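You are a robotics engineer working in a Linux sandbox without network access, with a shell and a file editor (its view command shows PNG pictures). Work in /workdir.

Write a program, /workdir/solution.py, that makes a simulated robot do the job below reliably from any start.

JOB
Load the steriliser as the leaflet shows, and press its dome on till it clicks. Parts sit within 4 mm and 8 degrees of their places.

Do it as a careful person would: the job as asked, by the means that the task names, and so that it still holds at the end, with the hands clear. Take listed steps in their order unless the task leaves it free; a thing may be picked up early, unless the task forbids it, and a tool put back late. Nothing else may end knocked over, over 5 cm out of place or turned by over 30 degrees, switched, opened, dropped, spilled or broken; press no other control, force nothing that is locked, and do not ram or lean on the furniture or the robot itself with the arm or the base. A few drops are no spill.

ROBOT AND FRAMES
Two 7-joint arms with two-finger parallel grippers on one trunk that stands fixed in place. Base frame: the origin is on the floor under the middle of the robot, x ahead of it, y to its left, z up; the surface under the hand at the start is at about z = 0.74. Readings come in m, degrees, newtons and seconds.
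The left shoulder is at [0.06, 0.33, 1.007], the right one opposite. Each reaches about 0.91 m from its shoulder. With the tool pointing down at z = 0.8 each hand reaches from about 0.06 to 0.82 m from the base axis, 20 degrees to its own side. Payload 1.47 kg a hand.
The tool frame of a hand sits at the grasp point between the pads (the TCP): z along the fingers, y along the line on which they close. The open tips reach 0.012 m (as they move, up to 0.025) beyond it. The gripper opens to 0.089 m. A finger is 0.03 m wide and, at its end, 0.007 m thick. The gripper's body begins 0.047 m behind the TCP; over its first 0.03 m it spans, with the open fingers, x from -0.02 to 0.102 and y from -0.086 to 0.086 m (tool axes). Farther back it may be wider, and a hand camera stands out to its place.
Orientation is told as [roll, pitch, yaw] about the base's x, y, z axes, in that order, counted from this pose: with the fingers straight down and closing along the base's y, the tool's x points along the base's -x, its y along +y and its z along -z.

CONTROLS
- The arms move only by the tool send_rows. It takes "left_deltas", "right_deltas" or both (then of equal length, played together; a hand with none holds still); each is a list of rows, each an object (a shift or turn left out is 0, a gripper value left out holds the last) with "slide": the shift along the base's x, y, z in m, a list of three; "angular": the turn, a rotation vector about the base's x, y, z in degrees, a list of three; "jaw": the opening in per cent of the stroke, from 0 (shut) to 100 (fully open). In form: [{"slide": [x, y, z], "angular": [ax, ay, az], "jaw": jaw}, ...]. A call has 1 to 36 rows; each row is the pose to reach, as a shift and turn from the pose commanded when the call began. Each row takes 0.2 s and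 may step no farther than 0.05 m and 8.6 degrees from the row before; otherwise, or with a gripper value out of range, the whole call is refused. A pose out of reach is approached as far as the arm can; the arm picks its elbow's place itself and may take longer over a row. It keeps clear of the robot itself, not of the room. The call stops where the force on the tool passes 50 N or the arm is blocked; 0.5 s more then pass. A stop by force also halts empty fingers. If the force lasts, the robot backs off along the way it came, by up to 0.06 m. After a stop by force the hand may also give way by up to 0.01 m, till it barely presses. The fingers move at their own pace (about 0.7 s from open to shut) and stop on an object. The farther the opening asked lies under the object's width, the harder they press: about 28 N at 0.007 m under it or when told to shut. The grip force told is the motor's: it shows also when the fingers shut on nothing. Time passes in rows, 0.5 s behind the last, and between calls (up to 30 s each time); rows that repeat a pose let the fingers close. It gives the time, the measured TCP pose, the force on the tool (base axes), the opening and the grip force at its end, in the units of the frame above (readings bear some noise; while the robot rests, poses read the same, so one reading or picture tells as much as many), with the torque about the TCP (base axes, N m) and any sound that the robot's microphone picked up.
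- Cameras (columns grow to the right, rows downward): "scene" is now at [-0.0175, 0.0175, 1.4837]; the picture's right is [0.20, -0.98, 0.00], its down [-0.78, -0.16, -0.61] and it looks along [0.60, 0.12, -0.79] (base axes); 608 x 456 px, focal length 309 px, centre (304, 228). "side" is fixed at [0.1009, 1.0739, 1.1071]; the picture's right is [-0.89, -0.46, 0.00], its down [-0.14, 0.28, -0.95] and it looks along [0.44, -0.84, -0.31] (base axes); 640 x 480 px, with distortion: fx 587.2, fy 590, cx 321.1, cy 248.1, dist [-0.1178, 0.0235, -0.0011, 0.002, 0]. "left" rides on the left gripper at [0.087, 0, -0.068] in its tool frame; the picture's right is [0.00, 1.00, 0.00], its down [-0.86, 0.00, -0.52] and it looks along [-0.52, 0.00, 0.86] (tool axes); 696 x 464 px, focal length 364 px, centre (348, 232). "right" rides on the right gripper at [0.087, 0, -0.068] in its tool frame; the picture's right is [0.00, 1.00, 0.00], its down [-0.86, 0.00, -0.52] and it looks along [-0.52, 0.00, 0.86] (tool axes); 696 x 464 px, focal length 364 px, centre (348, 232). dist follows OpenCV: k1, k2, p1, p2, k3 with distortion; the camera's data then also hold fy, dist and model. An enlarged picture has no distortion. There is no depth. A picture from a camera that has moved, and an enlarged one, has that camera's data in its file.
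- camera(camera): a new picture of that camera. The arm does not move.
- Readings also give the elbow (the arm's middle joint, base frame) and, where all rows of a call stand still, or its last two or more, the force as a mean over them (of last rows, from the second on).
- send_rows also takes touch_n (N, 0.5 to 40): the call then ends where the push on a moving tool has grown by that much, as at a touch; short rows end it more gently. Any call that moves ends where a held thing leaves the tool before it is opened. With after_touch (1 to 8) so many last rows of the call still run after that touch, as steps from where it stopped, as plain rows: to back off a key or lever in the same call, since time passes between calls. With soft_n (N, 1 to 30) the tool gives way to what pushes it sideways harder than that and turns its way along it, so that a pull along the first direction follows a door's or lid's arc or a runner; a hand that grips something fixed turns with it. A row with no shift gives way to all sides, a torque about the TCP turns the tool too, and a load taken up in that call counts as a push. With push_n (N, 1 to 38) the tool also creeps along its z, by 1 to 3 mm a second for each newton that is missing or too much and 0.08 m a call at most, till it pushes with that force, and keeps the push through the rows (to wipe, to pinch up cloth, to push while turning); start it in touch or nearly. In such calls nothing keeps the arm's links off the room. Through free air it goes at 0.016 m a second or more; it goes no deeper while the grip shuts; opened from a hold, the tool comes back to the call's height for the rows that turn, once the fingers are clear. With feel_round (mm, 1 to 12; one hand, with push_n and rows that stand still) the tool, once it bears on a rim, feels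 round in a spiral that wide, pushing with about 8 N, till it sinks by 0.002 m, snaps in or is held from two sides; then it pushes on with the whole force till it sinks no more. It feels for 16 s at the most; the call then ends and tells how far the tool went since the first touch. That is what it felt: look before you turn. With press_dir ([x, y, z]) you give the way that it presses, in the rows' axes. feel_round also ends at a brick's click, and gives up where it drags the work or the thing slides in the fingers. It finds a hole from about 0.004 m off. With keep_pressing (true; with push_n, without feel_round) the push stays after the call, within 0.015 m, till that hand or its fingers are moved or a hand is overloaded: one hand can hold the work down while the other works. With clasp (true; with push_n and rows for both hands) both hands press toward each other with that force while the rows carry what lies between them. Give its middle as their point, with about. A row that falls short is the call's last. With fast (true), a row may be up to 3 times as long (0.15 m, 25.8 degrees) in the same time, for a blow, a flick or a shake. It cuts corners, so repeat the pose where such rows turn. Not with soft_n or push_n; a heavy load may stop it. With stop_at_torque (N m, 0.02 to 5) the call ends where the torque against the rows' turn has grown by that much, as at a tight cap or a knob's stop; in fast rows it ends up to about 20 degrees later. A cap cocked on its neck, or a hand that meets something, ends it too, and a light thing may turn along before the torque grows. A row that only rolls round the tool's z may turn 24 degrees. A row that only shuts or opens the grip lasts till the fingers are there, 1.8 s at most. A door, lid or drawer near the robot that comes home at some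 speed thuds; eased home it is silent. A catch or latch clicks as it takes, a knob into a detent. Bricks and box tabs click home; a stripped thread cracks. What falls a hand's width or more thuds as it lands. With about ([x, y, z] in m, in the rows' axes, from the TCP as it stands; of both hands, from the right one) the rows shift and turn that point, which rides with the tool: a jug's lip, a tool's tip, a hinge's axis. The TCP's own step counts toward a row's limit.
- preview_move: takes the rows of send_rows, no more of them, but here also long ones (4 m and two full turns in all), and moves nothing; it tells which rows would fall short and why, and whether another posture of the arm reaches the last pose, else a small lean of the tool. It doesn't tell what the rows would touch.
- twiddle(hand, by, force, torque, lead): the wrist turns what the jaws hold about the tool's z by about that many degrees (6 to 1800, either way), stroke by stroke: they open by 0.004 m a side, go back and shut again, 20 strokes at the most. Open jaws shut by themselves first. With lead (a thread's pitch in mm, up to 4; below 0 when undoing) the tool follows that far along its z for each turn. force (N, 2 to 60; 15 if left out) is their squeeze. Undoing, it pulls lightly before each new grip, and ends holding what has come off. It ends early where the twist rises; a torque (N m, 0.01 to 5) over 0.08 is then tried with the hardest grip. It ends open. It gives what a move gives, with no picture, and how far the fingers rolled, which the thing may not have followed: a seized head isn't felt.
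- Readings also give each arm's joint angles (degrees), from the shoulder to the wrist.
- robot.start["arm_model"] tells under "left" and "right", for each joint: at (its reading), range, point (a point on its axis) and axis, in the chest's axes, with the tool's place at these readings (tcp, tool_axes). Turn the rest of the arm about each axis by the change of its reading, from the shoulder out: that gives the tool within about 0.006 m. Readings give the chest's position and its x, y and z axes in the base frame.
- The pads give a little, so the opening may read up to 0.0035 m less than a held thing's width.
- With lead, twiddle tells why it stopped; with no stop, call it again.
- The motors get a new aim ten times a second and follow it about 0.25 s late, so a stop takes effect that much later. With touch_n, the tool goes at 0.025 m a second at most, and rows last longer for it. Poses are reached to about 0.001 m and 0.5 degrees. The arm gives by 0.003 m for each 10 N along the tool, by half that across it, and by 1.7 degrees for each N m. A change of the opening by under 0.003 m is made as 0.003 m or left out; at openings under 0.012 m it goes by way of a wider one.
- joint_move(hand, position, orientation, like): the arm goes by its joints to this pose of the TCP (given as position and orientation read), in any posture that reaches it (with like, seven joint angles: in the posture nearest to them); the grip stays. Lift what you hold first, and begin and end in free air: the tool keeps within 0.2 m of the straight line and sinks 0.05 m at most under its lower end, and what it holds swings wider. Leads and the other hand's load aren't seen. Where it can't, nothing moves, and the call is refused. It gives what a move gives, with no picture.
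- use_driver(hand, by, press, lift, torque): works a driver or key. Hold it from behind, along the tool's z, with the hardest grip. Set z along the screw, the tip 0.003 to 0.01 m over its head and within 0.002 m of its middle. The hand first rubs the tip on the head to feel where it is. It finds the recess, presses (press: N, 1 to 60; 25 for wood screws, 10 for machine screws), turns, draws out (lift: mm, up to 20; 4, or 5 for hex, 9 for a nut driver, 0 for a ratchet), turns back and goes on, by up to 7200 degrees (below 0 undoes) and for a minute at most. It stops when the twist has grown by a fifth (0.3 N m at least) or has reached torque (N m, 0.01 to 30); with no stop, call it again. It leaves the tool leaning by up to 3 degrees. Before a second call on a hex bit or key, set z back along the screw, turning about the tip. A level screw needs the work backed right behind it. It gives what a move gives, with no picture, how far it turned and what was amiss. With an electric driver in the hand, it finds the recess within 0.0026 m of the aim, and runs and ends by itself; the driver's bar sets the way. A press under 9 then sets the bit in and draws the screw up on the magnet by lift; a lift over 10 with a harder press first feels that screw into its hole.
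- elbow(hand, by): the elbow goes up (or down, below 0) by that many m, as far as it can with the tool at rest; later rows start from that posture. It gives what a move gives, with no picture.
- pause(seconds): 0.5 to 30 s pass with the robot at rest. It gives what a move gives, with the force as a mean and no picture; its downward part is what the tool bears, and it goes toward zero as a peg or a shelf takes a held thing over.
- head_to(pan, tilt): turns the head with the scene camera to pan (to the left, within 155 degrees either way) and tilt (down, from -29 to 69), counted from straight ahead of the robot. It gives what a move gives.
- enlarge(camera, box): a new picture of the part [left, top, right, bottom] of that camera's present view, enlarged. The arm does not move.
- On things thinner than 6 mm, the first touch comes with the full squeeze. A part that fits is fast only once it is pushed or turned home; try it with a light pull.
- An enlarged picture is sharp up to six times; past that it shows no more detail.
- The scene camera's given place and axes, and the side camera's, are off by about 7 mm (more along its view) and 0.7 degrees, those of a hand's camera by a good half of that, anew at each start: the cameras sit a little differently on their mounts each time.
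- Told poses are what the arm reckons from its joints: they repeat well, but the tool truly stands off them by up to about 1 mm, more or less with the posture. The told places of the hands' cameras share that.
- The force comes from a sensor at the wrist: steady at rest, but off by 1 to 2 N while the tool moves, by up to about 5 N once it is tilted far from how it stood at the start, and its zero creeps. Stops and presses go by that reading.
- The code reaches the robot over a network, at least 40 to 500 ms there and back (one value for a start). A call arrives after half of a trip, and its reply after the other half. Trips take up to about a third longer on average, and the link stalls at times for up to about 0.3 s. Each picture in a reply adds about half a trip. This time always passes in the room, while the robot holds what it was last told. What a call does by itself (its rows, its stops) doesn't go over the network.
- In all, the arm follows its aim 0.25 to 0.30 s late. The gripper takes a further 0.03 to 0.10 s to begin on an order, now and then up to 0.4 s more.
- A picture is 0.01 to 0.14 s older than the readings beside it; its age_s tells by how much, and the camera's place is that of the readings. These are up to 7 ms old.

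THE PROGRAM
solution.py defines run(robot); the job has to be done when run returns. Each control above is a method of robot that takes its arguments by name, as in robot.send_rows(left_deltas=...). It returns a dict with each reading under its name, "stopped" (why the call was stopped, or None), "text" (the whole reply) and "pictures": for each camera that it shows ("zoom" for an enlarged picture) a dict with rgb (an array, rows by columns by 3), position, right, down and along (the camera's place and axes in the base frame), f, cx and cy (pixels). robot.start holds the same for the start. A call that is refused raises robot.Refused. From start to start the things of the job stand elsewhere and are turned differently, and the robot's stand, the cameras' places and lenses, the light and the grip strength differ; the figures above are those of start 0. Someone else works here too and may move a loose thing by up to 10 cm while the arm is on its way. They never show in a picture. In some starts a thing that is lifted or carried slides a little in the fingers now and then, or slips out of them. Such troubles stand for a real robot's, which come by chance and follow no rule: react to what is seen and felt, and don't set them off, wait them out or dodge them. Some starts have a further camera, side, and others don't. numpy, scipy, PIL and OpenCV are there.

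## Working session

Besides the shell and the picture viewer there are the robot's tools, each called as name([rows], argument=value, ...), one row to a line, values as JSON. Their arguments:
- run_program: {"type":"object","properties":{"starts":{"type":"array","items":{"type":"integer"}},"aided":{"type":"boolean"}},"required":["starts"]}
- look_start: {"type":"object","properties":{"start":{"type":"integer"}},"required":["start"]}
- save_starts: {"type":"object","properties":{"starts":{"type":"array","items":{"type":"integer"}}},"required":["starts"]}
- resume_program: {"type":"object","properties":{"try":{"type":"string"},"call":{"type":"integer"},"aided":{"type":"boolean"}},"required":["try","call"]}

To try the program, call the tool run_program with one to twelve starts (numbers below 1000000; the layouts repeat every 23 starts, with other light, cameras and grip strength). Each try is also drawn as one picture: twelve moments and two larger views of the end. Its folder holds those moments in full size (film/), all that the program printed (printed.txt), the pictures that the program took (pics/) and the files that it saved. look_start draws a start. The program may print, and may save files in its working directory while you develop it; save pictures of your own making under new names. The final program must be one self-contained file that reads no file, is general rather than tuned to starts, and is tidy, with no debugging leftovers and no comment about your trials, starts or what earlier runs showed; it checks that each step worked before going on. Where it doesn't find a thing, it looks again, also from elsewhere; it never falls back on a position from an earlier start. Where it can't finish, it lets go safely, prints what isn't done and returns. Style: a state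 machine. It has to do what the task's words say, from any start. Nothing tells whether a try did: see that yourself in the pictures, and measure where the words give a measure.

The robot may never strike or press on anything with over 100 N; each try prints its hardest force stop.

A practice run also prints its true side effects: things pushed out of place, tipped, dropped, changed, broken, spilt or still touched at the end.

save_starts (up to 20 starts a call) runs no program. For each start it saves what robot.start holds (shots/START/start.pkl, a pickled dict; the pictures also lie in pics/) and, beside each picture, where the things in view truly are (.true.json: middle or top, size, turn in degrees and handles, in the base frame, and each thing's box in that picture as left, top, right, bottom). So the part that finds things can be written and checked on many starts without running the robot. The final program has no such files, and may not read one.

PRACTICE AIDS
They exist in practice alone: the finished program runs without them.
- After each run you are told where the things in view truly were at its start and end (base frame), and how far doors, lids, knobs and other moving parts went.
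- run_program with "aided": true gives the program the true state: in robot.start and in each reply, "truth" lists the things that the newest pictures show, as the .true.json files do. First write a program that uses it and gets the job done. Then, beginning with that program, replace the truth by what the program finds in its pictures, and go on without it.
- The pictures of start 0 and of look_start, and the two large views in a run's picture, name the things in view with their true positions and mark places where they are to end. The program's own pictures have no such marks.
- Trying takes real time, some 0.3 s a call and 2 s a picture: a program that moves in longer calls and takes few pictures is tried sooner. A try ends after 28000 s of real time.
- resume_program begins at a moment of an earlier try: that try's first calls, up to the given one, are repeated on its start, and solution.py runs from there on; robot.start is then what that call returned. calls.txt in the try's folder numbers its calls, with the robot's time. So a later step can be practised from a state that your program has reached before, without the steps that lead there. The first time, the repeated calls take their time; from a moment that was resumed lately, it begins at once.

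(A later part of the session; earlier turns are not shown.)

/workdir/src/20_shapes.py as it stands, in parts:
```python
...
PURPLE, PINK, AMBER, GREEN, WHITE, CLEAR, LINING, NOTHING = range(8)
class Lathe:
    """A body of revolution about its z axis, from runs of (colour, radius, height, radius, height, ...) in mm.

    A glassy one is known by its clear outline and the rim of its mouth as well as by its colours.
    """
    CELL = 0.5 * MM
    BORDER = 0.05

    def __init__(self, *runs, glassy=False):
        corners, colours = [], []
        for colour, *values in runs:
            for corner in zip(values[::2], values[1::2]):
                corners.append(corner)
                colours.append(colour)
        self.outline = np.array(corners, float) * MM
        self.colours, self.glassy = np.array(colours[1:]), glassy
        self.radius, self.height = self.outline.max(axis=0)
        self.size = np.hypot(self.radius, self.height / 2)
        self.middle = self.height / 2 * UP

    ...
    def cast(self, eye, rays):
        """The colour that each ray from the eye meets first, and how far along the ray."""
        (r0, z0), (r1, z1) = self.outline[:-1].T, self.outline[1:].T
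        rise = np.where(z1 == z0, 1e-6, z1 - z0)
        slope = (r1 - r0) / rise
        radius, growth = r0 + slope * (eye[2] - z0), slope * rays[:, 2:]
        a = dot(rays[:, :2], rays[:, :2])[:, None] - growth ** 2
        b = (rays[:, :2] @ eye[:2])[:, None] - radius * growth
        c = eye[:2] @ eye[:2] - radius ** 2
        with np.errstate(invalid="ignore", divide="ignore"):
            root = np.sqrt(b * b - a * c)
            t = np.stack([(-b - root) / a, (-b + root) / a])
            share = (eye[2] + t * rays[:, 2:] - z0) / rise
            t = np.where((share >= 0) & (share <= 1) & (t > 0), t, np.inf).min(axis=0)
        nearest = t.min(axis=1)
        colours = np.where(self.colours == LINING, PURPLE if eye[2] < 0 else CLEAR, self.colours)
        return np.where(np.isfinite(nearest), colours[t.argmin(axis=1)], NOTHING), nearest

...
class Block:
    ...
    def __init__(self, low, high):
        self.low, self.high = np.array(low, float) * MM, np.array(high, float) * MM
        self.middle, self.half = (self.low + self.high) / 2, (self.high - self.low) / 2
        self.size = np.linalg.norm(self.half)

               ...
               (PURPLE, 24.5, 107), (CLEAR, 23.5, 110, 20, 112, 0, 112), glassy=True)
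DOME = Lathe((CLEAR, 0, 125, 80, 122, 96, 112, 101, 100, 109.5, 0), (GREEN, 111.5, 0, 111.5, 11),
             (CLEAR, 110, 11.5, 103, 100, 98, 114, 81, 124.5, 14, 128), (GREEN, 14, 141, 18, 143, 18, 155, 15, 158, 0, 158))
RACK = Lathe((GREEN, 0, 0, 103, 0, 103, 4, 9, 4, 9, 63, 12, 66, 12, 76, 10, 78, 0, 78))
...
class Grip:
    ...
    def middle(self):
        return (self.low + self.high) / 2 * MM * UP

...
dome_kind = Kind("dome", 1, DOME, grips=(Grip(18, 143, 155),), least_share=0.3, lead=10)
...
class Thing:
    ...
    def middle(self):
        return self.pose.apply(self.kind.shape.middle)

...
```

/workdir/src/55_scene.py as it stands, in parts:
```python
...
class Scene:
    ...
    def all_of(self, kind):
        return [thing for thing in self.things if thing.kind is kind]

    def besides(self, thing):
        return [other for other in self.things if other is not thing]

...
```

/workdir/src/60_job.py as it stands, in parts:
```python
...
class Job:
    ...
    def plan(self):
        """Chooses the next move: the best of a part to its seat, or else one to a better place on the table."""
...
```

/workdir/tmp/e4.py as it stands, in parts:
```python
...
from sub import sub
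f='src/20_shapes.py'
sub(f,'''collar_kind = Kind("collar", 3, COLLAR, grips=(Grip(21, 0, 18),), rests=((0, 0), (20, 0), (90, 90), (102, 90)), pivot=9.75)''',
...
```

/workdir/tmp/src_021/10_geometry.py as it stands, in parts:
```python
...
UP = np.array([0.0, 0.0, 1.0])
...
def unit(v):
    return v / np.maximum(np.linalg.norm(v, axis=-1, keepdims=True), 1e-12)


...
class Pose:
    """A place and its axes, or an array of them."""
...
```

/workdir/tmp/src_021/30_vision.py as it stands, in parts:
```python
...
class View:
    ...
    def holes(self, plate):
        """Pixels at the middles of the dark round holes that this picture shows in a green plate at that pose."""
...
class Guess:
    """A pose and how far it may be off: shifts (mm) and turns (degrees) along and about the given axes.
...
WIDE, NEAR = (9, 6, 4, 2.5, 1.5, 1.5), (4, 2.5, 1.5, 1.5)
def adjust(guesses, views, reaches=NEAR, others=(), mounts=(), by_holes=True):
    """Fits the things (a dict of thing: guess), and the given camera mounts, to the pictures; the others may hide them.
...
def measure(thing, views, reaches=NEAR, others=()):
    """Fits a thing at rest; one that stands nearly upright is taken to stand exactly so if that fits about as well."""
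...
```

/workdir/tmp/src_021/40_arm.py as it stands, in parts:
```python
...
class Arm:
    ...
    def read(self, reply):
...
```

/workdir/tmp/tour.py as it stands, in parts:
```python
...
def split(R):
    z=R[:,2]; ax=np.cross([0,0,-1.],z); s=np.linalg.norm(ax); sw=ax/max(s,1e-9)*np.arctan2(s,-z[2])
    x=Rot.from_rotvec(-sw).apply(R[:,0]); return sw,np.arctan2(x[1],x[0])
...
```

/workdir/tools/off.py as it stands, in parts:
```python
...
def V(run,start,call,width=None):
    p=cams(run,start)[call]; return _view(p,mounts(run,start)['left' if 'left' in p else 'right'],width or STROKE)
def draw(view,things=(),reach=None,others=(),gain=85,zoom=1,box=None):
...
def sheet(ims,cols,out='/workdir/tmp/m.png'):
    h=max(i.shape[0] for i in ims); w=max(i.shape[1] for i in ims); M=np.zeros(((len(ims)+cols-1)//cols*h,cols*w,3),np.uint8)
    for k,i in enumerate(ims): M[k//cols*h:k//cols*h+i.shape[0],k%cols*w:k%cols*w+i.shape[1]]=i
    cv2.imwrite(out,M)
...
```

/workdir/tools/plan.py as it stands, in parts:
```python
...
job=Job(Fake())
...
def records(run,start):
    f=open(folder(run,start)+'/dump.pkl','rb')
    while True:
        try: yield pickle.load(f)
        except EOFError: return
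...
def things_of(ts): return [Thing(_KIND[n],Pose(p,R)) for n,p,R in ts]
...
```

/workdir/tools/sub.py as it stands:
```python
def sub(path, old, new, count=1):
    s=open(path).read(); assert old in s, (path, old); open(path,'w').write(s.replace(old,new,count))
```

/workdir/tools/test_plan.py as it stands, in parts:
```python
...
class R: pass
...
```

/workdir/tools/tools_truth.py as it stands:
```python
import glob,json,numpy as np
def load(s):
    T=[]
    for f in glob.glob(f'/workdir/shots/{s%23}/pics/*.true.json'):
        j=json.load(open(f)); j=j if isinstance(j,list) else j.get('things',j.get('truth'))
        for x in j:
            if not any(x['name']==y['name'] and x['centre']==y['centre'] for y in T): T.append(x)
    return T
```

```bash
cd /workdir && cat > tmp/d1.py <<'EOF'
exec(open('/workdir/tools/plan.py').read())
ims=[]
for run in (21,19):
  for d in sorted(glob.glob(f'runs/{run:03d}_start*')):
    s=int(d.split('start')[1])
    rs=[r for r in records(run,s) if r['state']=='carry' and r['held'] and r['held'][0]=='dome']
    for r in rs[1::2]:
        v=V(run,s,r['n'],r['width']); sc=job.scene; sc.things=things_of(r['things'])
        dome=sc.all_of(dome_kind)[0]; dome.pose=v.tool*Pose(r['held'][1],r['held'][2])
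        rack=sc.all_of(rack_kind)[0]; base=sc.all_of(base_kind)[0]
        others=[t for t in sc.things if t not in (rack,dome)]
        tr={x['name']:np.array(x['centre']) for x in r['truth']}
        t=Thing(rack_kind,rack.pose); sh=adjust({t:Guess(t.pose,(8,8,1),(.3,.3,5))},[v],NEAR,others)[t]
        b=Thing(base_kind,base.pose); sb=adjust({b:Guess(b.pose,(8,8,1),(.3,.3,5))},[v],NEAR,[o for o in others if o is not base]+[rack])[b]
        e=lambda t,n:(np.round((t.middle-tr[n])*1000,1) if n in tr else None)
        print(run,s,r['side'],'dome',e(dome,'steriliser dome'),'rack',e(rack,'peg rack'),'->',e(t,'peg rack'),f'{sh:.2f}',len(v.holes(t.pose)),'base',e(base,'steriliser base'),'->',e(b,'steriliser base'),f'{sb:.2f}')
        if len(ims)<6: ims.append(draw(v,[b],others=[rack]))
sheet(ims,3)
EOF
python3 tmp/d1.py
```

```text
21 23 right dome [ 1.8  0.1 -0.3] rack [ 1.4 -1.  -0.2] -> [ 1.4 -1.  -0.2] 0.00 7 base [ 0.8 -1.1 -0.9] -> [ 0.8 -1.1 -0.9] 0.42
21 24 right dome [ 1.6 -0.2  0. ] rack [ 1.1 -0.8 -0.2] -> [ 0.8 -0.6 -0.2] 0.05 8 base [ 1.2  0.1 -0.4] -> [ 0.3  0.1 -1.1] 0.57
21 25 right dome [ 1.4 -0.   0.1] rack [ 0.5 -0.7 -0. ] -> [ 0.5 -0.7 -0. ] 0.00 3 base [ 0.7 -2.  -0.4] -> [ 0.4  0.2 -0.5] 0.52
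21 27 right dome [ 2.1 -1.4  0.4] rack [ 0.3 -0.4  0.5] -> [0.8 0.1 0.5] 0.05 25 base [ 1.2  0.1 -2.1] -> [ 2.1  0.2 -2.1] 0.55
21 29 right dome [-0.6  1.1 -0.1] rack [-0.1 -0.3 -0.2] -> [-0.1 -0.3 -0.2] 0.00 6 base [-0.4  0.2 -0.9] -> [ 0.4  0.5 -1.1] 0.54
21 38 left dome [-1.1  0.9 -0.3] rack [-0.5 -0.2 -0.2] -> [-0.5 -0.2 -0.2] 0.00 10 base [-0.8 -0.  -0.7] -> [-0.4 -0.4 -1.4] 0.54
21 39 right dome [-1.   1.8 -0.3] rack [-0.1  0.9  0.1] -> [-0.1  0.9  0.1] 0.00 9 base [ 1.   1.  -0.2] -> [ 0.1  1.1 -0.4] 0.42
21 40 right dome [-0.8  1.6  0.5] rack [-0.3  0.9 -0.1] -> [-0.3  0.9 -0.1] 0.00 27 base [-0.8  0.7 -0.7] -> [-1.1  1.9 -1.2] 0.44
21 41 right dome [-1.7  1.9 -0.3] rack [ 0.8  0.7 -0.6] -> [-1.9  2.  -0.7] 0.10 8 base [ 1.2  0.5 -0.7] -> [-1.2  1.6 -0.8] 0.25
21 41 left dome [2.  0.7 1.9] rack [ 0.8  0.7 -0.6] -> [ 0.9  0.5 -0.6] 0.14 5 base [ 1.2  0.5 -0.7] -> [ 0.7  0.4 -1.6] 0.68
21 42 right dome [ 0.5 -3.   0.4] rack [-0.6 -1.3  0.4] -> [-0.6 -1.3  0.4] 0.00 8 base [-1.7 -1.1 -0.7] -> [ 2.5 -1.7 -0.7] 0.28
21 42 left dome [-0.7 -2.9  1.9] rack [-0.6 -1.3  0.4] -> [-0.5 -0.3  0.3] 0.09 5 base [-1.7 -2.1 -0.7] -> [-1.2 -0.7 -1.5] 0.48
21 49 right dome [-0.2 -0.5 -0.1] rack [ 0.1 -1.5 -0.3] -> [ 0.1 -1.5 -0.3] 0.00 3 base [ 1.1 -1.4 -0.5] -> [-0.7  0.3 -0.5] 0.26
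19 18 right dome [-1.  -1.9 -2. ] rack [ 0.8 -0.8  0.3] -> [ 1.3 -1.2  0. ] 0.10 9 base [ 0.9 -0.3 -0.7] -> [ 0.9 -1.2 -0.8] 0.34
19 19 right dome [-3.1 -3.5 -2.4] rack [-0.6  0.5  0.2] -> [ 0.  -0.9  0.2] 0.05 17 base [-0.5  0.7 -0.3] -> [-0.3 -1.7 -0.8] 0.42
19 19 right dome [-2.7 -3.4 -1.6] rack [-0.6  0.5  0.2] -> [-0.1 -0.7  0.2] 0.05 17 base [-0.5  0.7 -0.3] -> [-0.5 -1.7 -0.6] 0.40
19 19 right dome [-2.7 -3.2 -1.5] rack [-0.6  0.5  0.2] -> [-0.9 -1.8  0.2] 0.10 13 base [-0.5  0.7 -0.3] -> [-0.3 -1.7 -0.5] 0.36
19 19 right dome [-3.2 -3.4 -1.6] rack [-0.6  0.5  0.2] -> [-0.6  0.5  0.2] 0.00 2 base [-0.5 -0.3 -0.3] -> [-0.5 -0.3 -0.3] 0.00
19 19 left dome [-3.2  0.8 -1.6] rack [-0.3  0.5  0.4] -> [-0.   0.2  0.4] 0.14 6 base [-0.3 -0.3 -0.3] -> [ 0.  -0.2 -0.7] 0.59
19 2 right dome [-0.6  1.9  0.2] rack [0.1 0.6 0.1] -> [0.1 0.6 0.1] 0.00 5 base [ 0.2  0.5 -0.4] -> [-0.3  1.4 -0.6] 0.55
19 26 right dome [-1.8  0.3  0.2] rack [-1.   0.5  0.1] -> [-1.   0.5  0.1] 0.00 1 base [-0.2  0.4 -0.3] -> [-0.1  0.7 -0.3] 0.36
19 28 right dome [ 1.5 -0.  -0.5] rack [-0.1 -0.1  0.2] -> [0.6 0.2 0.2] 0.05 8 base [ 0.  -0.2 -0.8] -> [ 1.2  0.3 -1. ] 0.46
19 30 right dome [0.5 1.6 0.1] rack [ 2.2 -0.2 -0.6] -> [ 2.2 -0.2 -0.6] 0.00 14 base [ 2.2 -1.6 -0.6] -> [ 1.1  1.2 -1.1] 0.52
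19 31 right dome [-0.5 -3.1  0.2] rack [-0.9 -1.1 -0.7] -> [-0.5 -3.2 -0.6] 0.11 15 base [-0.6 -1.  -0.9] -> [-0.2 -2.7 -0.9] 0.47
19 32 right dome [ 0.5  1.1 -0.7] rack [ 0.7  1.  -0. ] -> [ 0.7  0.9 -0. ] 0.05 21 base [ 0.8  0.6 -0.5] -> [ 0.3  0.5 -1.2] 0.51
19 34 left dome [-1.  -0.7 -1.7] rack [-0.5 -0.7  0. ] -> [-0.6 -0.1 -0.1] 0.15 12 base [-0.2 -0.7 -0.3] -> [-1.   0.1 -1.1] 0.37
19 35 left dome [-0.1  2.5 -0.7] rack [0.3 1.2 0.1] -> [0.3 1.2 0.1] 0.00 10 base [ 0.7  0.9 -0.7] -> [ 1.   1.3 -1.3] 0.35
19 36 right dome [-0.9  0.1 -0.2] rack [-0.6  0.2 -0. ] -> [-0.6  0.2 -0. ] 0.00 7 base [-0.8  0.5 -1. ] -> [-0.9  0.6 -0.9] 0.69
19 37 right dome [ 1.1 -1.6 -1.2] rack [ 0.2 -0.9  0.2] -> [ 0.9 -0.8  0.1] 0.18 13 base [-0.5 -1.3 -0.6] -> [ 0.2 -1.  -0.6] 0.24
```

View /workdir/tmp/m.png

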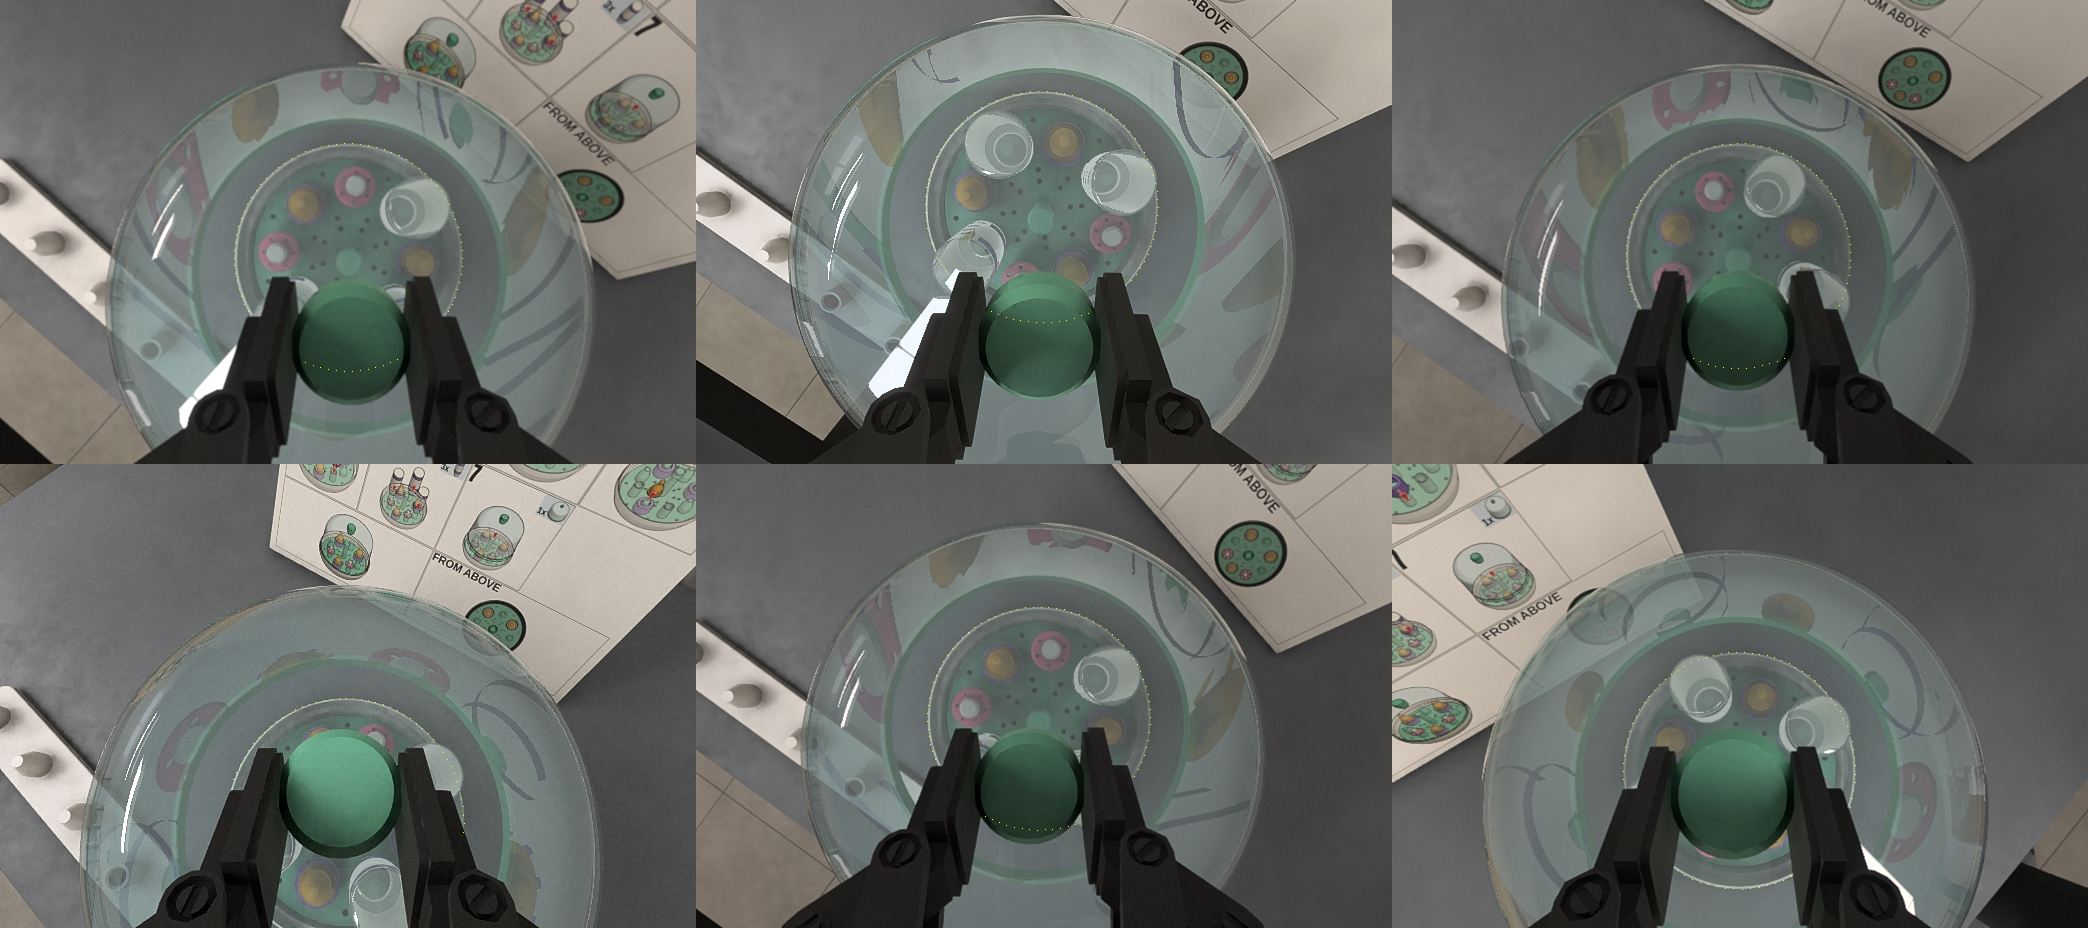

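```bash
cd /workdir && python3 - <<'EOF'
import sys; sys.path.insert(0,'tools')
from sub import sub
sub('src/20_shapes.py','''    A glassy one is known by its clear outline and the rim of its mouth as well as by its colours.
    """''','''    A glassy one is known by its clear outline and the rim of its mouth as well as by its colours.
    A sheer one shows its colours through its own clear wall.
    """''')
sub('src/20_shapes.py','def __init__(self, *runs, glassy=False):','def __init__(self, *runs, glassy=False, sheer=False):')
sub('src/20_shapes.py','self.colours, self.glassy = np.array(colours[1:]), glassy','self.colours, self.glassy, self.sheer = np.array(colours[1:]), glassy, sheer')
sub('src/20_shapes.py','''        nearest = t.min(axis=1)
''','''        if self.sheer:
            t[:, self.colours == CLEAR] = np.inf
        nearest = t.min(axis=1)
''')
EOF
cat > tmp/d2.py <<'EOF'
exec(open('/workdir/tools/plan.py').read())
ims=[]
for run in (21,19,18):
  for d in sorted(glob.glob(f'runs/{run:03d}_start*')):
    s=int(d.split('start')[1])
    if not os.path.exists(d+'/dump.pkl'): continue
    rs=[r for r in records(run,s) if r['state']=='carry' and r['held'] and r['held'][0]=='dome']
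    for k,r in enumerate(rs):
        v=V(run,s,r['n'],r['width']); sc=job.scene; sc.things=things_of(r['things'])
        start=v.tool*Pose(r['held'][1],r['held'][2])
        base=sc.all_of(base_kind)[0]
        tr={x['name']:x for x in r['truth']}
        e=lambda t,n:(np.round((t.middle-tr[n]['centre'])*1000,1) if n in tr else None)
        closing=v.tool.R[:,1]; sideways=unit(np.cross(closing,UP)); axes=np.column_stack([sideways,closing,np.cross(sideways,closing)])
        out=[]
        for sheer,turns in ((False,(.2,.2,.2)),(True,(1,3,.2))):
            DOME.sheer=sheer
            t=Thing(dome_kind,start); sh=adjust({t:Guess(start,(.5,.5,3),turns,axes,dome_kind.grips[0].middle)},[v],WIDE[1:])[t]
            out.append(f"{e(t,'steriliser dome')} T{t.pose.tilt:.1f} s{sh:.2f}")
        b=Thing(base_kind,base.pose); sb=adjust({b:Guess(b.pose,(8,8,1),(.3,.3,5))},[v],NEAR,[o for o in sc.things if o is not base and o.kind is not dome_kind]+[t])[b] if k%2 else 0
        print(run,s,r['side'][0],k,' | '.join(out),'trueT',tr['steriliser dome']['tilt'],*(['base',e(base,'steriliser base'),'->',e(b,'steriliser base'),f'{sb:.2f}'] if k%2 else []))
        if (run,s,k) in ((19,19,0),(19,19,1),(21,42,1),(21,41,1),(21,49,1),(19,37,1)): ims.append(draw(v,[t]+[b]*(k%2),reach=1.5,zoom=1))
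sheet(ims,3)
EOF
python3 tmp/d2.py
```

```text
21 23 r 0 [ 1.   0.1 -1.3] T0.1 s0.98 | [ 0.6  0.3 -0.8] T0.6 s0.47 trueT 0
21 23 r 1 [ 1.   0.1 -0.8] T0.3 s0.82 | [ 1.  -0.2 -2.2] T0.4 s0.45 trueT 0 base [ 0.8 -1.1 -0.9] -> [ 0.8 -1.1 -0.9] 0.51
21 24 r 0 [ 0.8 -0.3 -0.1] T0.1 s0.91 | [ 0.4 -0.1  0.1] T0.5 s0.57 trueT 0
21 24 r 1 [ 0.8 -0.1 -0.5] T0.1 s0.96 | [ 0.7 -0.4 -2.7] T0.2 s0.51 trueT 0 base [ 1.2  0.1 -0.4] -> [ 0.3  0.2 -1.2] 0.70
21 25 r 0 [ 1.3 -0.4 -0.2] T0.0 s0.98 | [ 1.1 -0.4 -2. ] T0.1 s0.52 trueT 0
21 25 r 1 [ 1.   0.6 -0.5] T0.1 s0.71 | [ 0.8  0.4 -1.9] T0.0 s0.45 trueT 0 base [ 0.7 -2.  -0.4] -> [ 0.4  0.2 -0.5] 0.59
21 27 r 0 [ 1.  -0.4 -0. ] T0.2 s0.98 | [ 0.4 -0.4  0. ] T0.4 s0.53 trueT 0
21 27 r 1 [ 1.3 -0.5  0.5] T0.9 s0.95 | [ 1.6 -1.2 -2. ] T1.2 s0.42 trueT 1 base [ 1.2  0.1 -2.1] -> [ 2.1  0.2 -2.1] 0.55
21 29 r 0 [ 0.7  0.3 -0.8] T0.1 s1.00 | [ 0.5  0.4 -2. ] T0.1 s0.55 trueT 0
21 29 r 1 [-0.5  0.1 -1.1] T0.2 s0.80 | [ 0.3  1.  -2.7] T1.1 s0.50 trueT 1 base [-0.4  0.2 -0.9] -> [ 0.4  0.5 -1.1] 0.64
21 38 l 0 [-1.2 -0.  -0.3] T0.2 s1.00 | [-1.4  0.2 -1.6] T0.1 s0.47 trueT 0
21 38 l 1 [-0.4  0.2 -0.4] T0.3 s1.00 | [-0.6  0.4 -2.3] T0.5 s0.54 trueT 0 base [-0.8 -0.  -0.7] -> [-0.4 -0.4 -1.4] 0.54
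21 39 r 0 [ 1.   0.4 -0.8] T0.0 s1.00 | [ 0.6  0.4 -2.6] T0.1 s0.56 trueT 0
21 39 r 1 [-0.4  1.4 -0.7] T0.0 s0.66 | [-0.9  1.4 -2.4] T0.1 s0.43 trueT 0 base [ 1.   1.  -0.2] -> [ 0.1  1.1 -0.4] 0.52
21 40 r 0 [ 0.4  1.4 -0. ] T0.1 s0.96 | [-0.   1.8  0.5] T0.5 s0.59 trueT 0
21 40 r 1 [-0.3  1.3 -0.3] T0.2 s0.79 | [-0.7  1.4 -2.3] T0.1 s0.55 trueT 0 base [-0.8  0.7 -0.7] -> [-1.1  1.9 -1.2] 0.54
21 41 r 0 [-1.9  1.3 -0.6] T0.1 s0.85 | [-2.   1.6 -0.7] T0.4 s0.50 trueT 0
21 41 r 1 [-1.6  1.6 -1.2] T0.1 s0.96 | [-1.7  1.7 -1.7] T0.3 s0.59 trueT 0 base [ 1.2  0.5 -0.7] -> [-1.2  1.6 -0.8] 0.27
21 41 l 2 [2.  0.5 0.9] T0.4 s0.68 | [1.  0.5 1. ] T1.1 s0.39 trueT 0
21 41 l 3 [1.5 0.8 1. ] T0.1 s0.76 | [0.7 0.5 1.2] T1.0 s0.41 trueT 1 base [ 1.2  0.5 -0.7] -> [ 0.7  0.4 -1.6] 0.66
21 42 r 0 [-1.  -2.6 -1.1] T0.1 s0.98 | [-0.5 -2.6 -1.1] T0.5 s0.54 trueT 0
21 42 r 1 [ 0.2 -3.1 -0.9] T0.4 s0.96 | [ 0.8 -2.8 -1. ] T0.9 s0.58 trueT 0 base [-1.7 -1.1 -0.7] -> [ 2.5 -1.7 -0.7] 0.31
21 42 l 2 [-0.2 -2.3  1.2] T0.4 s0.66 | [-0.8 -1.4  1.1] T1.2 s0.32 trueT 0
21 42 l 3 [-0.8 -2.7  0.8] T0.5 s0.64 | [-1.4 -2.   0.7] T0.4 s0.38 trueT 1 base [-1.7 -2.1 -0.7] -> [-1.3 -0.7 -1.5] 0.49
21 49 r 0 [-0.1  0.3  0. ] T0.0 s0.98 | [-0.5  0.6  0.5] T0.4 s0.54 trueT 0
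21 49 r 1 [-0.7  0.3 -0.3] T0.0 s0.80 | [-0.8 -0.  -1.9] T0.3 s0.49 trueT 0 base [ 1.1 -1.4 -0.5] -> [-0.7  0.4 -0.5] 0.33
19 18 r 0 [ 1.3 -0.6  0.1] T0.2 s0.71 | [ 0.9 -0.4  0.4] T0.4 s0.46 trueT 0
19 18 r 1 [-1.2 -2.2 -1.7] T0.3 s0.86 | [-0.5 -1.6 -1.5] T0.8 s0.57 trueT 0 base [ 0.9 -0.3 -0.7] -> [ 0.9 -1.2 -0.8] 0.34
19 19 r 0 [-2.8 -2.  -1.6] T0.1 s0.98 | [-2.5 -2.1 -1.9] T0.2 s0.58 trueT 0
19 19 r 1 [-2.8 -2.7 -3.2] T0.3 s0.79 | [-2.  -2.5 -3. ] T0.7 s0.53 trueT 0 base [-0.5  0.7 -0.3] -> [-0.3 -1.7 -0.8] 0.44
19 19 r 2 [-2.8 -3.3 -2.7] T0.2 s0.83 | [-2.1 -3.1 -2.6] T0.9 s0.49 trueT 0
19 19 r 3 [-2.5 -2.8 -2.8] T0.2 s0.85 | [-1.8 -2.6 -2.6] T0.8 s0.57 trueT 0 base [-0.5  0.7 -0.3] -> [-0.4 -1.7 -0.6] 0.41
19 19 r 4 [-2.8 -3.6 -2.6] T0.2 s0.79 | [-2.1 -3.3 -2.6] T1.0 s0.49 trueT 0
19 19 r 5 [-2.3 -2.5 -3.2] T0.2 s0.75 | [-1.7 -2.3 -3. ] T0.8 s0.53 trueT 0 base [-0.5  0.7 -0.3] -> [-0.3 -1.7 -0.5] 0.39
19 19 r 6 [-2.8 -3.3 -2.6] T0.2 s0.81 | [-2.2 -3.1 -2.6] T0.9 s0.47 trueT 0
19 19 r 7 [-2.9 -2.7 -2.9] T0.0 s0.81 | [-2.3 -2.5 -2.8] T0.7 s0.46 trueT 0 base [-0.5 -0.3 -0.3] -> [-0.5 -0.3 -0.3] 0.00
19 19 l 8 [-0.2  0.  -0. ] T0.1 s0.82 | [-0.2  0.2 -0.2] T0.2 s0.48 trueT 0
19 19 l 9 [-2.8  1.4 -1.8] T0.3 s0.86 | [-2.   0.8 -1.4] T0.6 s0.58 trueT 0 base [-0.3 -0.3 -0.3] -> [ 0.  -0.2 -0.7] 0.59
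19 2 r 0 [ 0.2  2.2 -0.5] T0.1 s0.98 | [-0.1  2.1 -2. ] T0.0 s0.54 trueT 0
19 2 r 1 [ 0.   1.  -0.6] T0.3 s0.82 | [-0.5  1.3 -2.4] T0.3 s0.44 trueT 0 base [ 0.2  0.5 -0.4] -> [-0.3  1.4 -0.6] 0.69
19 26 r 0 [-0.4  0.5 -0.6] T0.3 s0.94 | [-0.7  0.3 -2.1] T0.6 s0.49 trueT 0
19 26 r 1 [-0.9  0.3 -0.9] T0.0 s0.81 | [-1.1  0.3 -1.9] T0.3 s0.46 trueT 0 base [-0.2  0.4 -0.3] -> [-0.1  0.7 -0.3] 0.44
19 28 r 0 [ 1.1 -0.  -0.5] T0.1 s0.96 | [0.9 0.2 0.1] T0.6 s0.46 trueT 0
19 28 r 1 [ 0.9 -0.1 -0.8] T0.2 s0.81 | [ 0.8 -0.3 -2.1] T0.1 s0.43 trueT 0 base [ 0.  -0.2 -0.8] -> [ 1.2  0.3 -1. ] 0.55
19 30 r 0 [ 1.3  1.3 -0.2] T0.1 s1.00 | [ 1.   1.5 -0.9] T0.3 s0.43 trueT 0
19 30 r 1 [ 0.5  1.2 -0. ] T0.4 s0.95 | [ 0.1  1.6 -0. ] T0.3 s0.46 trueT 0 base [ 2.2 -1.6 -0.6] -> [ 1.1  1.2 -1.1] 0.52
19 31 r 0 [-0.  -2.2  0.5] T0.2 s1.00 | [-0.7 -2.1  0.8] T0.5 s0.50 trueT 0
19 31 r 1 [ 0.2 -2.1 -0.2] T0.2 s0.95 | [-0.3 -2.2 -0. ] T0.3 s0.46 trueT 0 base [-0.6 -1.  -0.9] -> [-0.2 -2.7 -0.9] 0.47
19 32 r 0 [1.1 0.  0.4] T0.1 s0.88 | [0.8 0.4 0.5] T0.5 s0.47 trueT 0
19 32 r 1 [ 0.4  0.5 -0.3] T0.2 s0.83 | [-0.1  0.6 -2.7] T0.1 s0.48 trueT 0 base [ 0.8  0.6 -0.5] -> [ 0.3  0.5 -1.3] 0.62
19 34 l 0 [-0.8  0.1 -0.7] T0.0 s0.98 | [-1.   0.6 -0.3] T0.5 s0.57 trueT 0
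19 34 l 1 [-0.8  0.  -1. ] T0.3 s0.78 | [-1.1 -0.1 -2.5] T0.5 s0.53 trueT 0 base [-0.2 -0.7 -0.3] -> [-1.   0.1 -1.1] 0.46
19 35 l 0 [ 0.4  1.6 -0.2] T0.1 s0.98 | [0.3 1.9 0.2] T0.3 s0.52 trueT 0
19 35 l 1 [-0.3  1.7 -1.2] T0.2 s0.82 | [-0.3  2.2 -2.9] T0.4 s0.56 trueT 0 base [ 0.7  0.9 -0.7] -> [ 1.   1.3 -1.3] 0.38
19 36 r 0 [-0.4 -0.3 -0.6] T0.3 s0.98 | [-0.8 -0.4 -1.3] T0.2 s0.40 trueT 0
19 36 r 1 [-0.6  0.4 -1. ] T0.1 s0.80 | [-0.8  0.3 -1.4] T0.1 s0.33 trueT 0 base [-0.8  0.5 -1. ] -> [-0.9  0.6 -0.9] 0.78
19 37 r 0 [ 0.7 -1.2 -0.2] T0.1 s0.94 | [ 0.3 -0.9  0.1] T0.4 s0.54 trueT 0
19 37 r 1 [ 0.8 -1.3 -1.1] T0.0 s0.92 | [ 0.6 -1.6 -2.8] T0.1 s0.56 trueT 0 base [-0.5 -1.3 -0.6] -> [ 0.2 -1.  -0.6] 0.28
18 1 r 0 [-2.2  0.2 -1. ] T0.1 s0.94 | [-2.4  0.1 -2.3] T0.2 s0.58 trueT 0
18 1 r 1 [-1.9 -0.8 -0.7] T0.2 s0.98 | [-2.1 -0.9 -1.9] T0.3 s0.58 trueT 0 base [-0.5  0.5 -0.3] -> [-1.1  0.4 -0.4] 0.27
18 10 r 0 [-0.3 -0.8 -1.6] T0.0 s0.82 | [-0.6 -0.9 -2.9] T0.0 s0.38 trueT 0
18 10 r 1 [ 0.6 -1.6 -0.3] T0.1 s0.82 | [ 0.4 -1.9 -2. ] T0.1 s0.41 trueT 0 base [-0.3 -0.1 -0.5] -> [ 0.2 -1.  -0.7] 0.80
18 15 l 0 [-0.6 -0.5 -1.2] T0.1 s0.96 | [-0.9 -0.  -2.7] T0.2 s0.49 trueT 0
18 15 l 1 [-1.3 -0.8 -1.9] T0.3 s0.78 | [-1.8 -1.  -3.2] T0.4 s0.49 trueT 0 base [-2.   0.2 -1.1] -> [-1.5 -0.3 -1.1] 0.06
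18 16 r 0 [-1.3 -0.7 -1.3] T0.2 s0.98 | [-1.7 -0.6 -3.1] T0.1 s0.56 trueT 0
18 16 r 1 [-1.4 -0.8 -2.5] T0.4 s0.75 | [-1.9 -1.1 -4. ] T0.3 s0.53 trueT 0 base [-0.5 -0.8 -0.8] -> [-1.5 -0.6 -1.3] 0.62
18 17 r 0 [-0.4  0.1 -1. ] T0.1 s0.98 | [-0.8  0.  -2.6] T0.1 s0.59 trueT 0
18 17 r 1 [-1.1  0.  -0.9] T0.3 s0.84 | [-1.3 -0.3 -2.2] T0.4 s0.55 trueT 0 base [-1.3  0.3 -0.4] -> [-1.4 -0.9 -0.7] 0.53
18 4 r 0 [ 0.9  1.1 -0. ] T0.5 s1.00 | [0.5 1.2 0.3] T0.8 s0.46 trueT 0
18 4 r 1 [ 0.8  0.6 -0.2] T0.1 s1.00 | [ 0.4  0.8 -0.3] T0.5 s0.39 trueT 0 base [ 0.1  1.7 -0.5] -> [ 0.8  1.  -0.6] 0.69
18 6 r 0 [ 1.  -0.8 -0.1] T0.2 s0.96 | [ 0.7 -0.8  0.4] T0.5 s0.52 trueT 0
18 6 r 1 [ 1.4 -0.7 -0. ] T0.3 s0.83 | [ 1.4 -0.8 -2.1] T0.2 s0.45 trueT 0 base [ 0.7  0.5 -0.1] -> [ 1.6 -0.6 -0.2] 0.38
```

View /workdir/tmp/m.png

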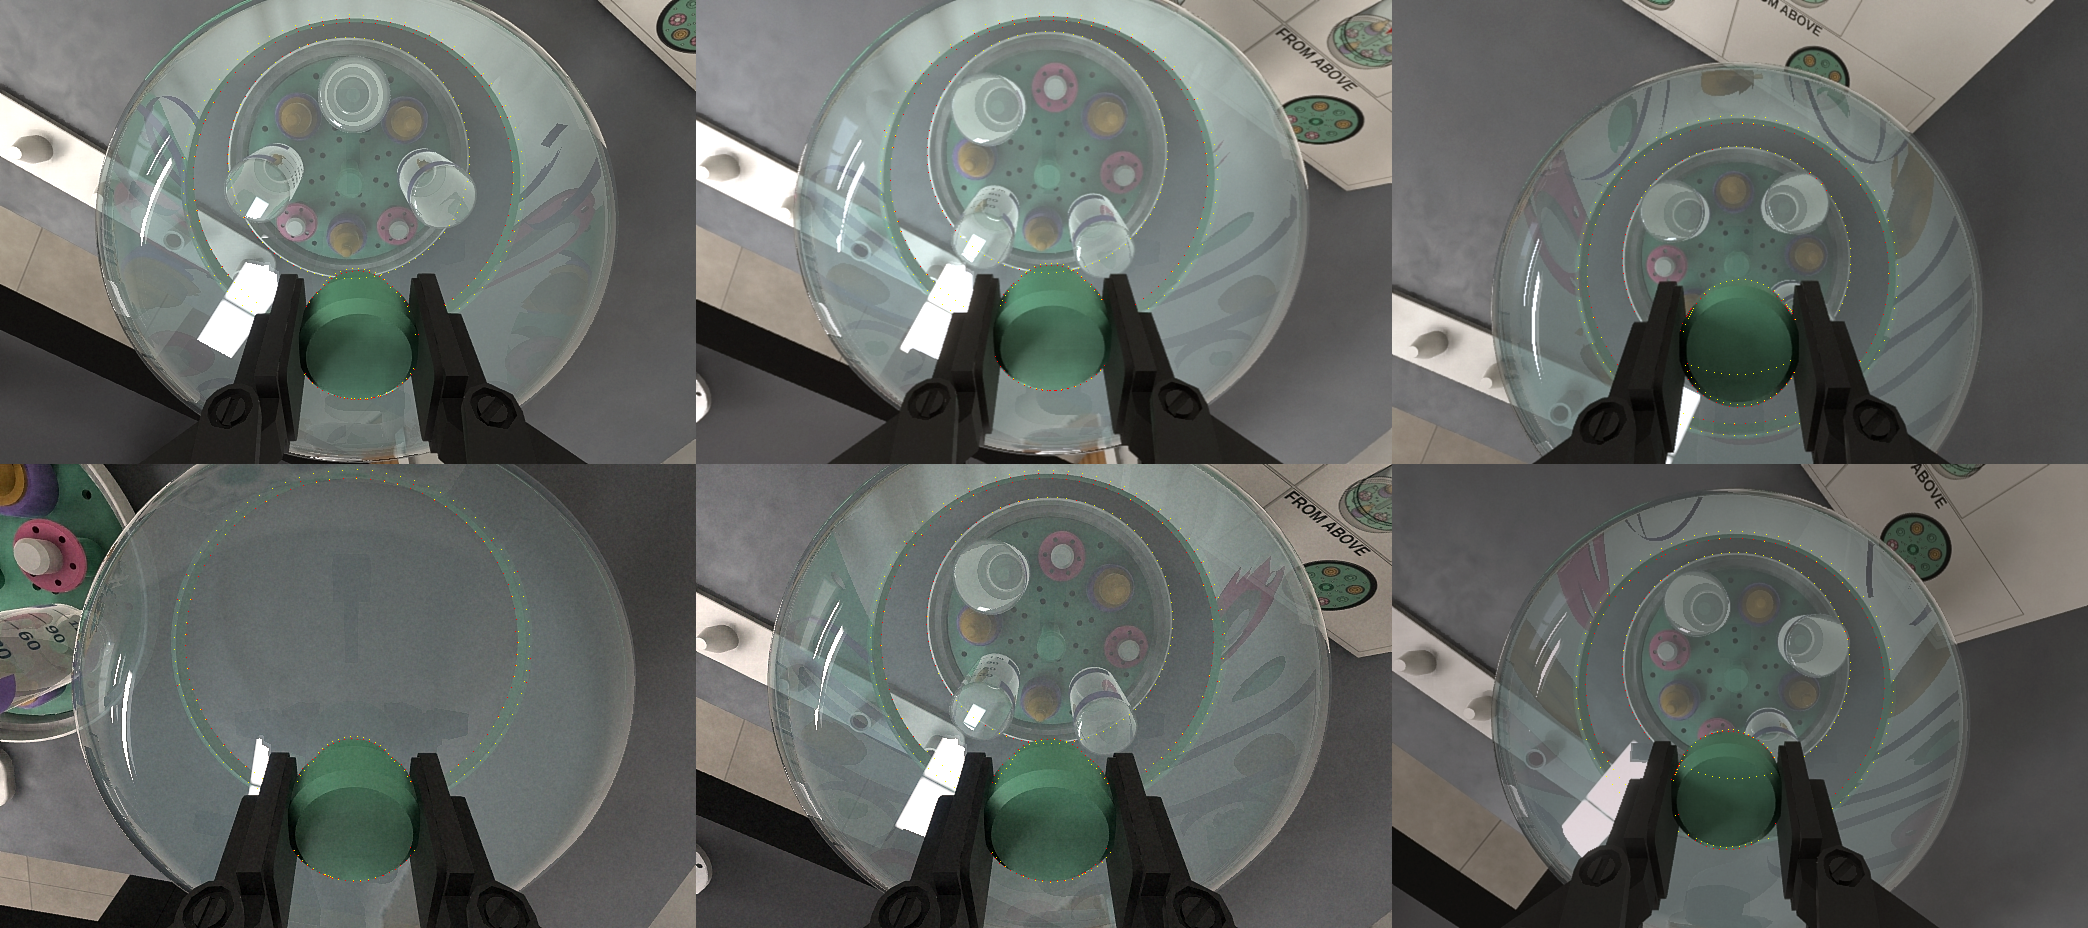

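```bash
cd /workdir && cat tools/surv.py; cat > tmp/d3.py <<'EOF'
exec(open('/workdir/tools/plan.py').read())
import itertools
cases=[]
for run in (21,19):
  for d in sorted(glob.glob(f'runs/{run:03d}_start*')):
    s=int(d.split('start')[1]); R=list(records(run,s))
    rs=[r for r in R if r['state']=='carry' and r['held'] and r['held'][0]=='dome'][:2]
    for r in rs:
        v=V(run,s,r['n'],r['width']); cases.append((v,v.tool*Pose(r['held'][1],r['held'][2]),[x for x in r['truth'] if 'dome' in x['name']][0]))
for rin,top,rtop in itertools.product((107.5,108.5,109.5),(11,),(110,108.5,107)):
    sh=Lathe((CLEAR, 0, 125, 80, 122, 96, 112, 101, 100, rin, 0), (GREEN, 111.5, 0, 111.5, top, rtop, top+.2),
             (CLEAR, 103, 100, 98, 114, 81, 124.5, 14, 128), (GREEN, 14, 141, 18, 143, 18, 155, 15, 158, 0, 158),sheer=True)
    k=replace(dome_kind,shape=sh); out=[]
    for v,start,tr in cases:
        closing=v.tool.R[:,1]; sideways=unit(np.cross(closing,UP)); axes=np.column_stack([sideways,closing,np.cross(sideways,closing)])
        t=Thing(k,start); s_=adjust({t:Guess(start,(.5,.5,3),(1,3,.2),axes,dome_kind.grips[0].middle)},[v],WIDE[1:])[t]
        out.append([s_,(t.middle[2]-tr['centre'][2])*1000,t.pose.tilt])
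    out=np.array(out); print(rin,top,rtop,out.mean(0).round(2),out.std(0).round(2),out.min(0).round(2))
EOF
python3 tmp/d3.py
```

```text
"""offline first_sight on the first 8 pictures of tries: surv.py RUN starts..."""
exec(open('/workdir/tools/off.py').read())
import tools_truth
run=int(sys.argv[1]); sc=Scene()
for s in map(int,sys.argv[2:]):
    M={h:Mount() for h in('left','right')}; sc.things=[]; t0=time.time()
    vs=[_view(p,M['left' if 'left' in p else 'right'],STROKE) for p in list(cams(run,s).values())[:8]]
    sc.first_sight(vs); T=tools_truth.load(s); out=[]
    for t in sc.things:
        c=[x for x in T if t.kind.name in x['name'].split()[-1]]
        if not c: continue
        x=min(c,key=lambda x:np.linalg.norm(x['centre']-t.middle)); e=(t.middle-x['centre'])*1000
        if t.kind in FIXTURES: e[2]=0
        if np.linalg.norm(e)>6 or abs(t.pose.tilt-x['tilt'])>6 and t.kind not in FIXTURES: out.append(f"{t.kind.name} e{e.round()} T{t.pose.tilt:.0f}/{x['tilt']}")
    print(s,round(time.time()-t0),'missing',[k.name for k in sc.missing()],out,flush=True)
107.5 11 110 [0.51 1.7  0.35] [0.08 1.27 0.34] [ 0.35 -3.64  0.03]
107.5 11 108.5 [0.51 1.7  0.35] [0.08 1.27 0.34] [ 0.35 -3.64  0.03]
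107.5 11 107 [0.51 1.7  0.35] [0.08 1.27 0.34] [ 0.35 -3.64  0.03]
108.5 11 110 [ 0.52 -0.23  0.28] [0.06 0.67 0.3 ] [ 0.37 -3.33  0.02]
108.5 11 108.5 [ 0.52 -0.23  0.28] [0.06 0.67 0.3 ] [ 0.37 -3.33  0.02]
108.5 11 107 [ 0.52 -0.23  0.28] [0.06 0.67 0.3 ] [ 0.37 -3.33  0.02]
109.5 11 110 [ 0.5  -1.36  0.38] [0.06 1.13 0.26] [ 0.33 -3.    0.04]
109.5 11 108.5 [ 0.5  -1.36  0.38] [0.06 1.13 0.26] [ 0.33 -3.    0.04]
109.5 11 107 [ 0.5  -1.36  0.38] [0.06 1.12 0.27] [ 0.33 -3.    0.04]
```

```bash
cd /workdir && python3 - <<'EOF'
import sys; sys.path.insert(0,'tools')
from sub import sub
sub('src/20_shapes.py','''101, 100, 109.5, 0), (GREEN, 111.5, 0, 111.5, 11),
             (CLEAR, 110, 11.5, 103, 100, 98, 114, 81, 124.5, 14, 128), (GREEN, 14, 141, 18, 143, 18, 155, 15, 158, 0, 158))''','''101, 100, 108.5, 0), (GREEN, 111.5, 0, 111.5, 11),
             (CLEAR, 110, 11.5, 103, 100, 98, 114, 81, 124.5, 14, 128), (GREEN, 14, 141, 18, 143, 18, 155, 15, 158, 0, 158),
             sheer=True)''')
EOF
cat > tmp/d4.py <<'EOF'
exec(open('/workdir/tools/plan.py').read())
import itertools
for run in (21,):
  for d in sorted(glob.glob(f'runs/{run:03d}_start*')):
    s=int(d.split('start')[1]); R=[r for r in records(run,s) if r['state']!='plan']; sc=job.scene
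    groups=[list(g) for k,g in itertools.groupby(R,key=lambda r:r['state'])]
    for g in groups:
        r=g[-1]; sc.things=things_of(r['things'])
        if not sc.all_of(dome_kind) or not r['truth']: continue
        dome=sc.all_of(dome_kind)[0]; tr=[x for x in r['truth'] if 'dome' in x['name']]
        if not tr: continue
        c=np.array(tr[0]['centre']); out=[]
        if r['state']=='inspect' and c[2]>.84:
            vs=[V(run,s,x['n']) for x in g]
            for sheer in (False,True):
                DOME.sheer=sheer; t=Thing(dome_kind,dome.pose); sh=measure(t,vs,WIDE[1:],sc.besides(dome)); out.append(f'{((t.middle-c)*1000).round(1)} T{t.pose.tilt:.1f} s{sh:.2f}')
        elif r['state']=='approach' and np.linalg.norm((r['tool'][0]-c)[:2])<.03:
            vs=[V(run,s,r['n'],r['width'])]
            for sheer in (False,True):
                DOME.sheer=sheer; t=Thing(dome_kind,dome.pose); sh=adjust({t:Guess(t.pose,(8,8,1),(.3,.3,5))},vs,WIDE,sc.besides(dome))[t]; out.append(f'{((t.middle-c)*1000).round(1)} T{t.pose.tilt:.1f} s{sh:.2f}')
        if out: print(s,r['state'],' | '.join(out))
EOF
python3 tmp/d4.py
```

```text
23 approach [ 1.1 -0.8 -0.3] T0.0 s1.00 | [ 1.  -0.9  0. ] T0.1 s0.38
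23 inspect [ 0.6 -1.2  1. ] T0.0 s0.67 | [-0.6 -0.7  0.9] T1.1 s0.34
24 approach [ 0.9  0.1 -0. ] T0.0 s1.00 | [ 0.7 -0.   0.6] T0.2 s0.49
24 inspect [ 1.  -0.2  0.9] T0.1 s0.66 | [ 0.9 -0.1  0.9] T0.0 s0.37
25 approach [ 1.4 -0.3  0.3] T0.1 s1.00 | [ 1.1 -0.5  0.4] T0.3 s0.41
25 inspect [ 0.9 -1.7  0.1] T0.0 s0.54 | [ 0.4 -1.6  0.3] T0.0 s0.35
27 approach [ 1.2 -0.4  0.4] T0.0 s1.00 | [ 1.3 -0.4  0.4] T0.1 s0.56
27 inspect [-0.1 -0.2  1.3] T0.0 s0.55 | [-0.3 -0.3  1.3] T0.0 s0.31
29 approach [0.5 0.4 0.1] T0.0 s1.00 | [0.5 0.3 0.2] T0.1 s0.42
29 inspect [-0.1  0.5  0.5] T0.0 s0.63 | [-0.1  0.5  0.8] T0.0 s0.38
38 approach [-1.2 -0.3  0. ] T0.0 s1.00 | [-1.1 -0.3  0.4] T0.1 s0.44
38 approach [-0.9  0.5 -0.2] T0.0 s1.00 | [-1.   0.6  0.2] T0.1 s0.43
38 inspect [-0.4  0.8  1. ] T0.0 s0.67 | [-0.4  0.8  1. ] T0.0 s0.34
39 approach [0.2 1.1 0.2] T0.0 s1.00 | [0.2 1.  0.3] T0.1 s0.40
39 inspect [-0.2  0.8  1.4] T0.0 s0.55 | [-0.2  0.9  1.5] T0.0 s0.31
40 approach [ 0.8  1.9 -0.1] T0.1 s1.00 | [0.6 1.8 0.1] T0.2 s0.51
40 inspect [-0.5  0.6  1.3] T0.0 s0.58 | [-0.5  0.7  1.4] T0.0 s0.35
41 approach [-1.4  1.6 -0.3] T0.1 s1.00 | [-1.4  1.7 -0.3] T0.1 s0.46
41 approach [ 2.1 -0.6  4.9] T0.4 s0.62 | [ 2.2 -0.7  5.2] T0.4 s0.19
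41 inspect [-0.2  0.5  0.7] T0.0 s0.67 | [-0.1  0.3  0.6] T0.0 s0.37
42 approach [ 0.4 -2.4 -0.1] T0.1 s1.00 | [ 0.5 -2.6  0.2] T0.1 s0.42
42 approach [ 0.  -2.6  4.5] T0.3 s0.72 | [ 0.4 -3.   5.3] T0.3 s0.20
42 inspect [-1.  -0.8  1. ] T0.0 s0.68 | [-1.  -0.7  1.1] T0.0 s0.36
49 approach [-0.2  0.8  0.3] T0.0 s1.00 | [-0.3  0.9  0.5] T0.1 s0.47
49 inspect [-0.1 -1.4  0.2] T0.0 s0.54 | [-0.3 -1.3  0.4] T0.0 s0.30
```

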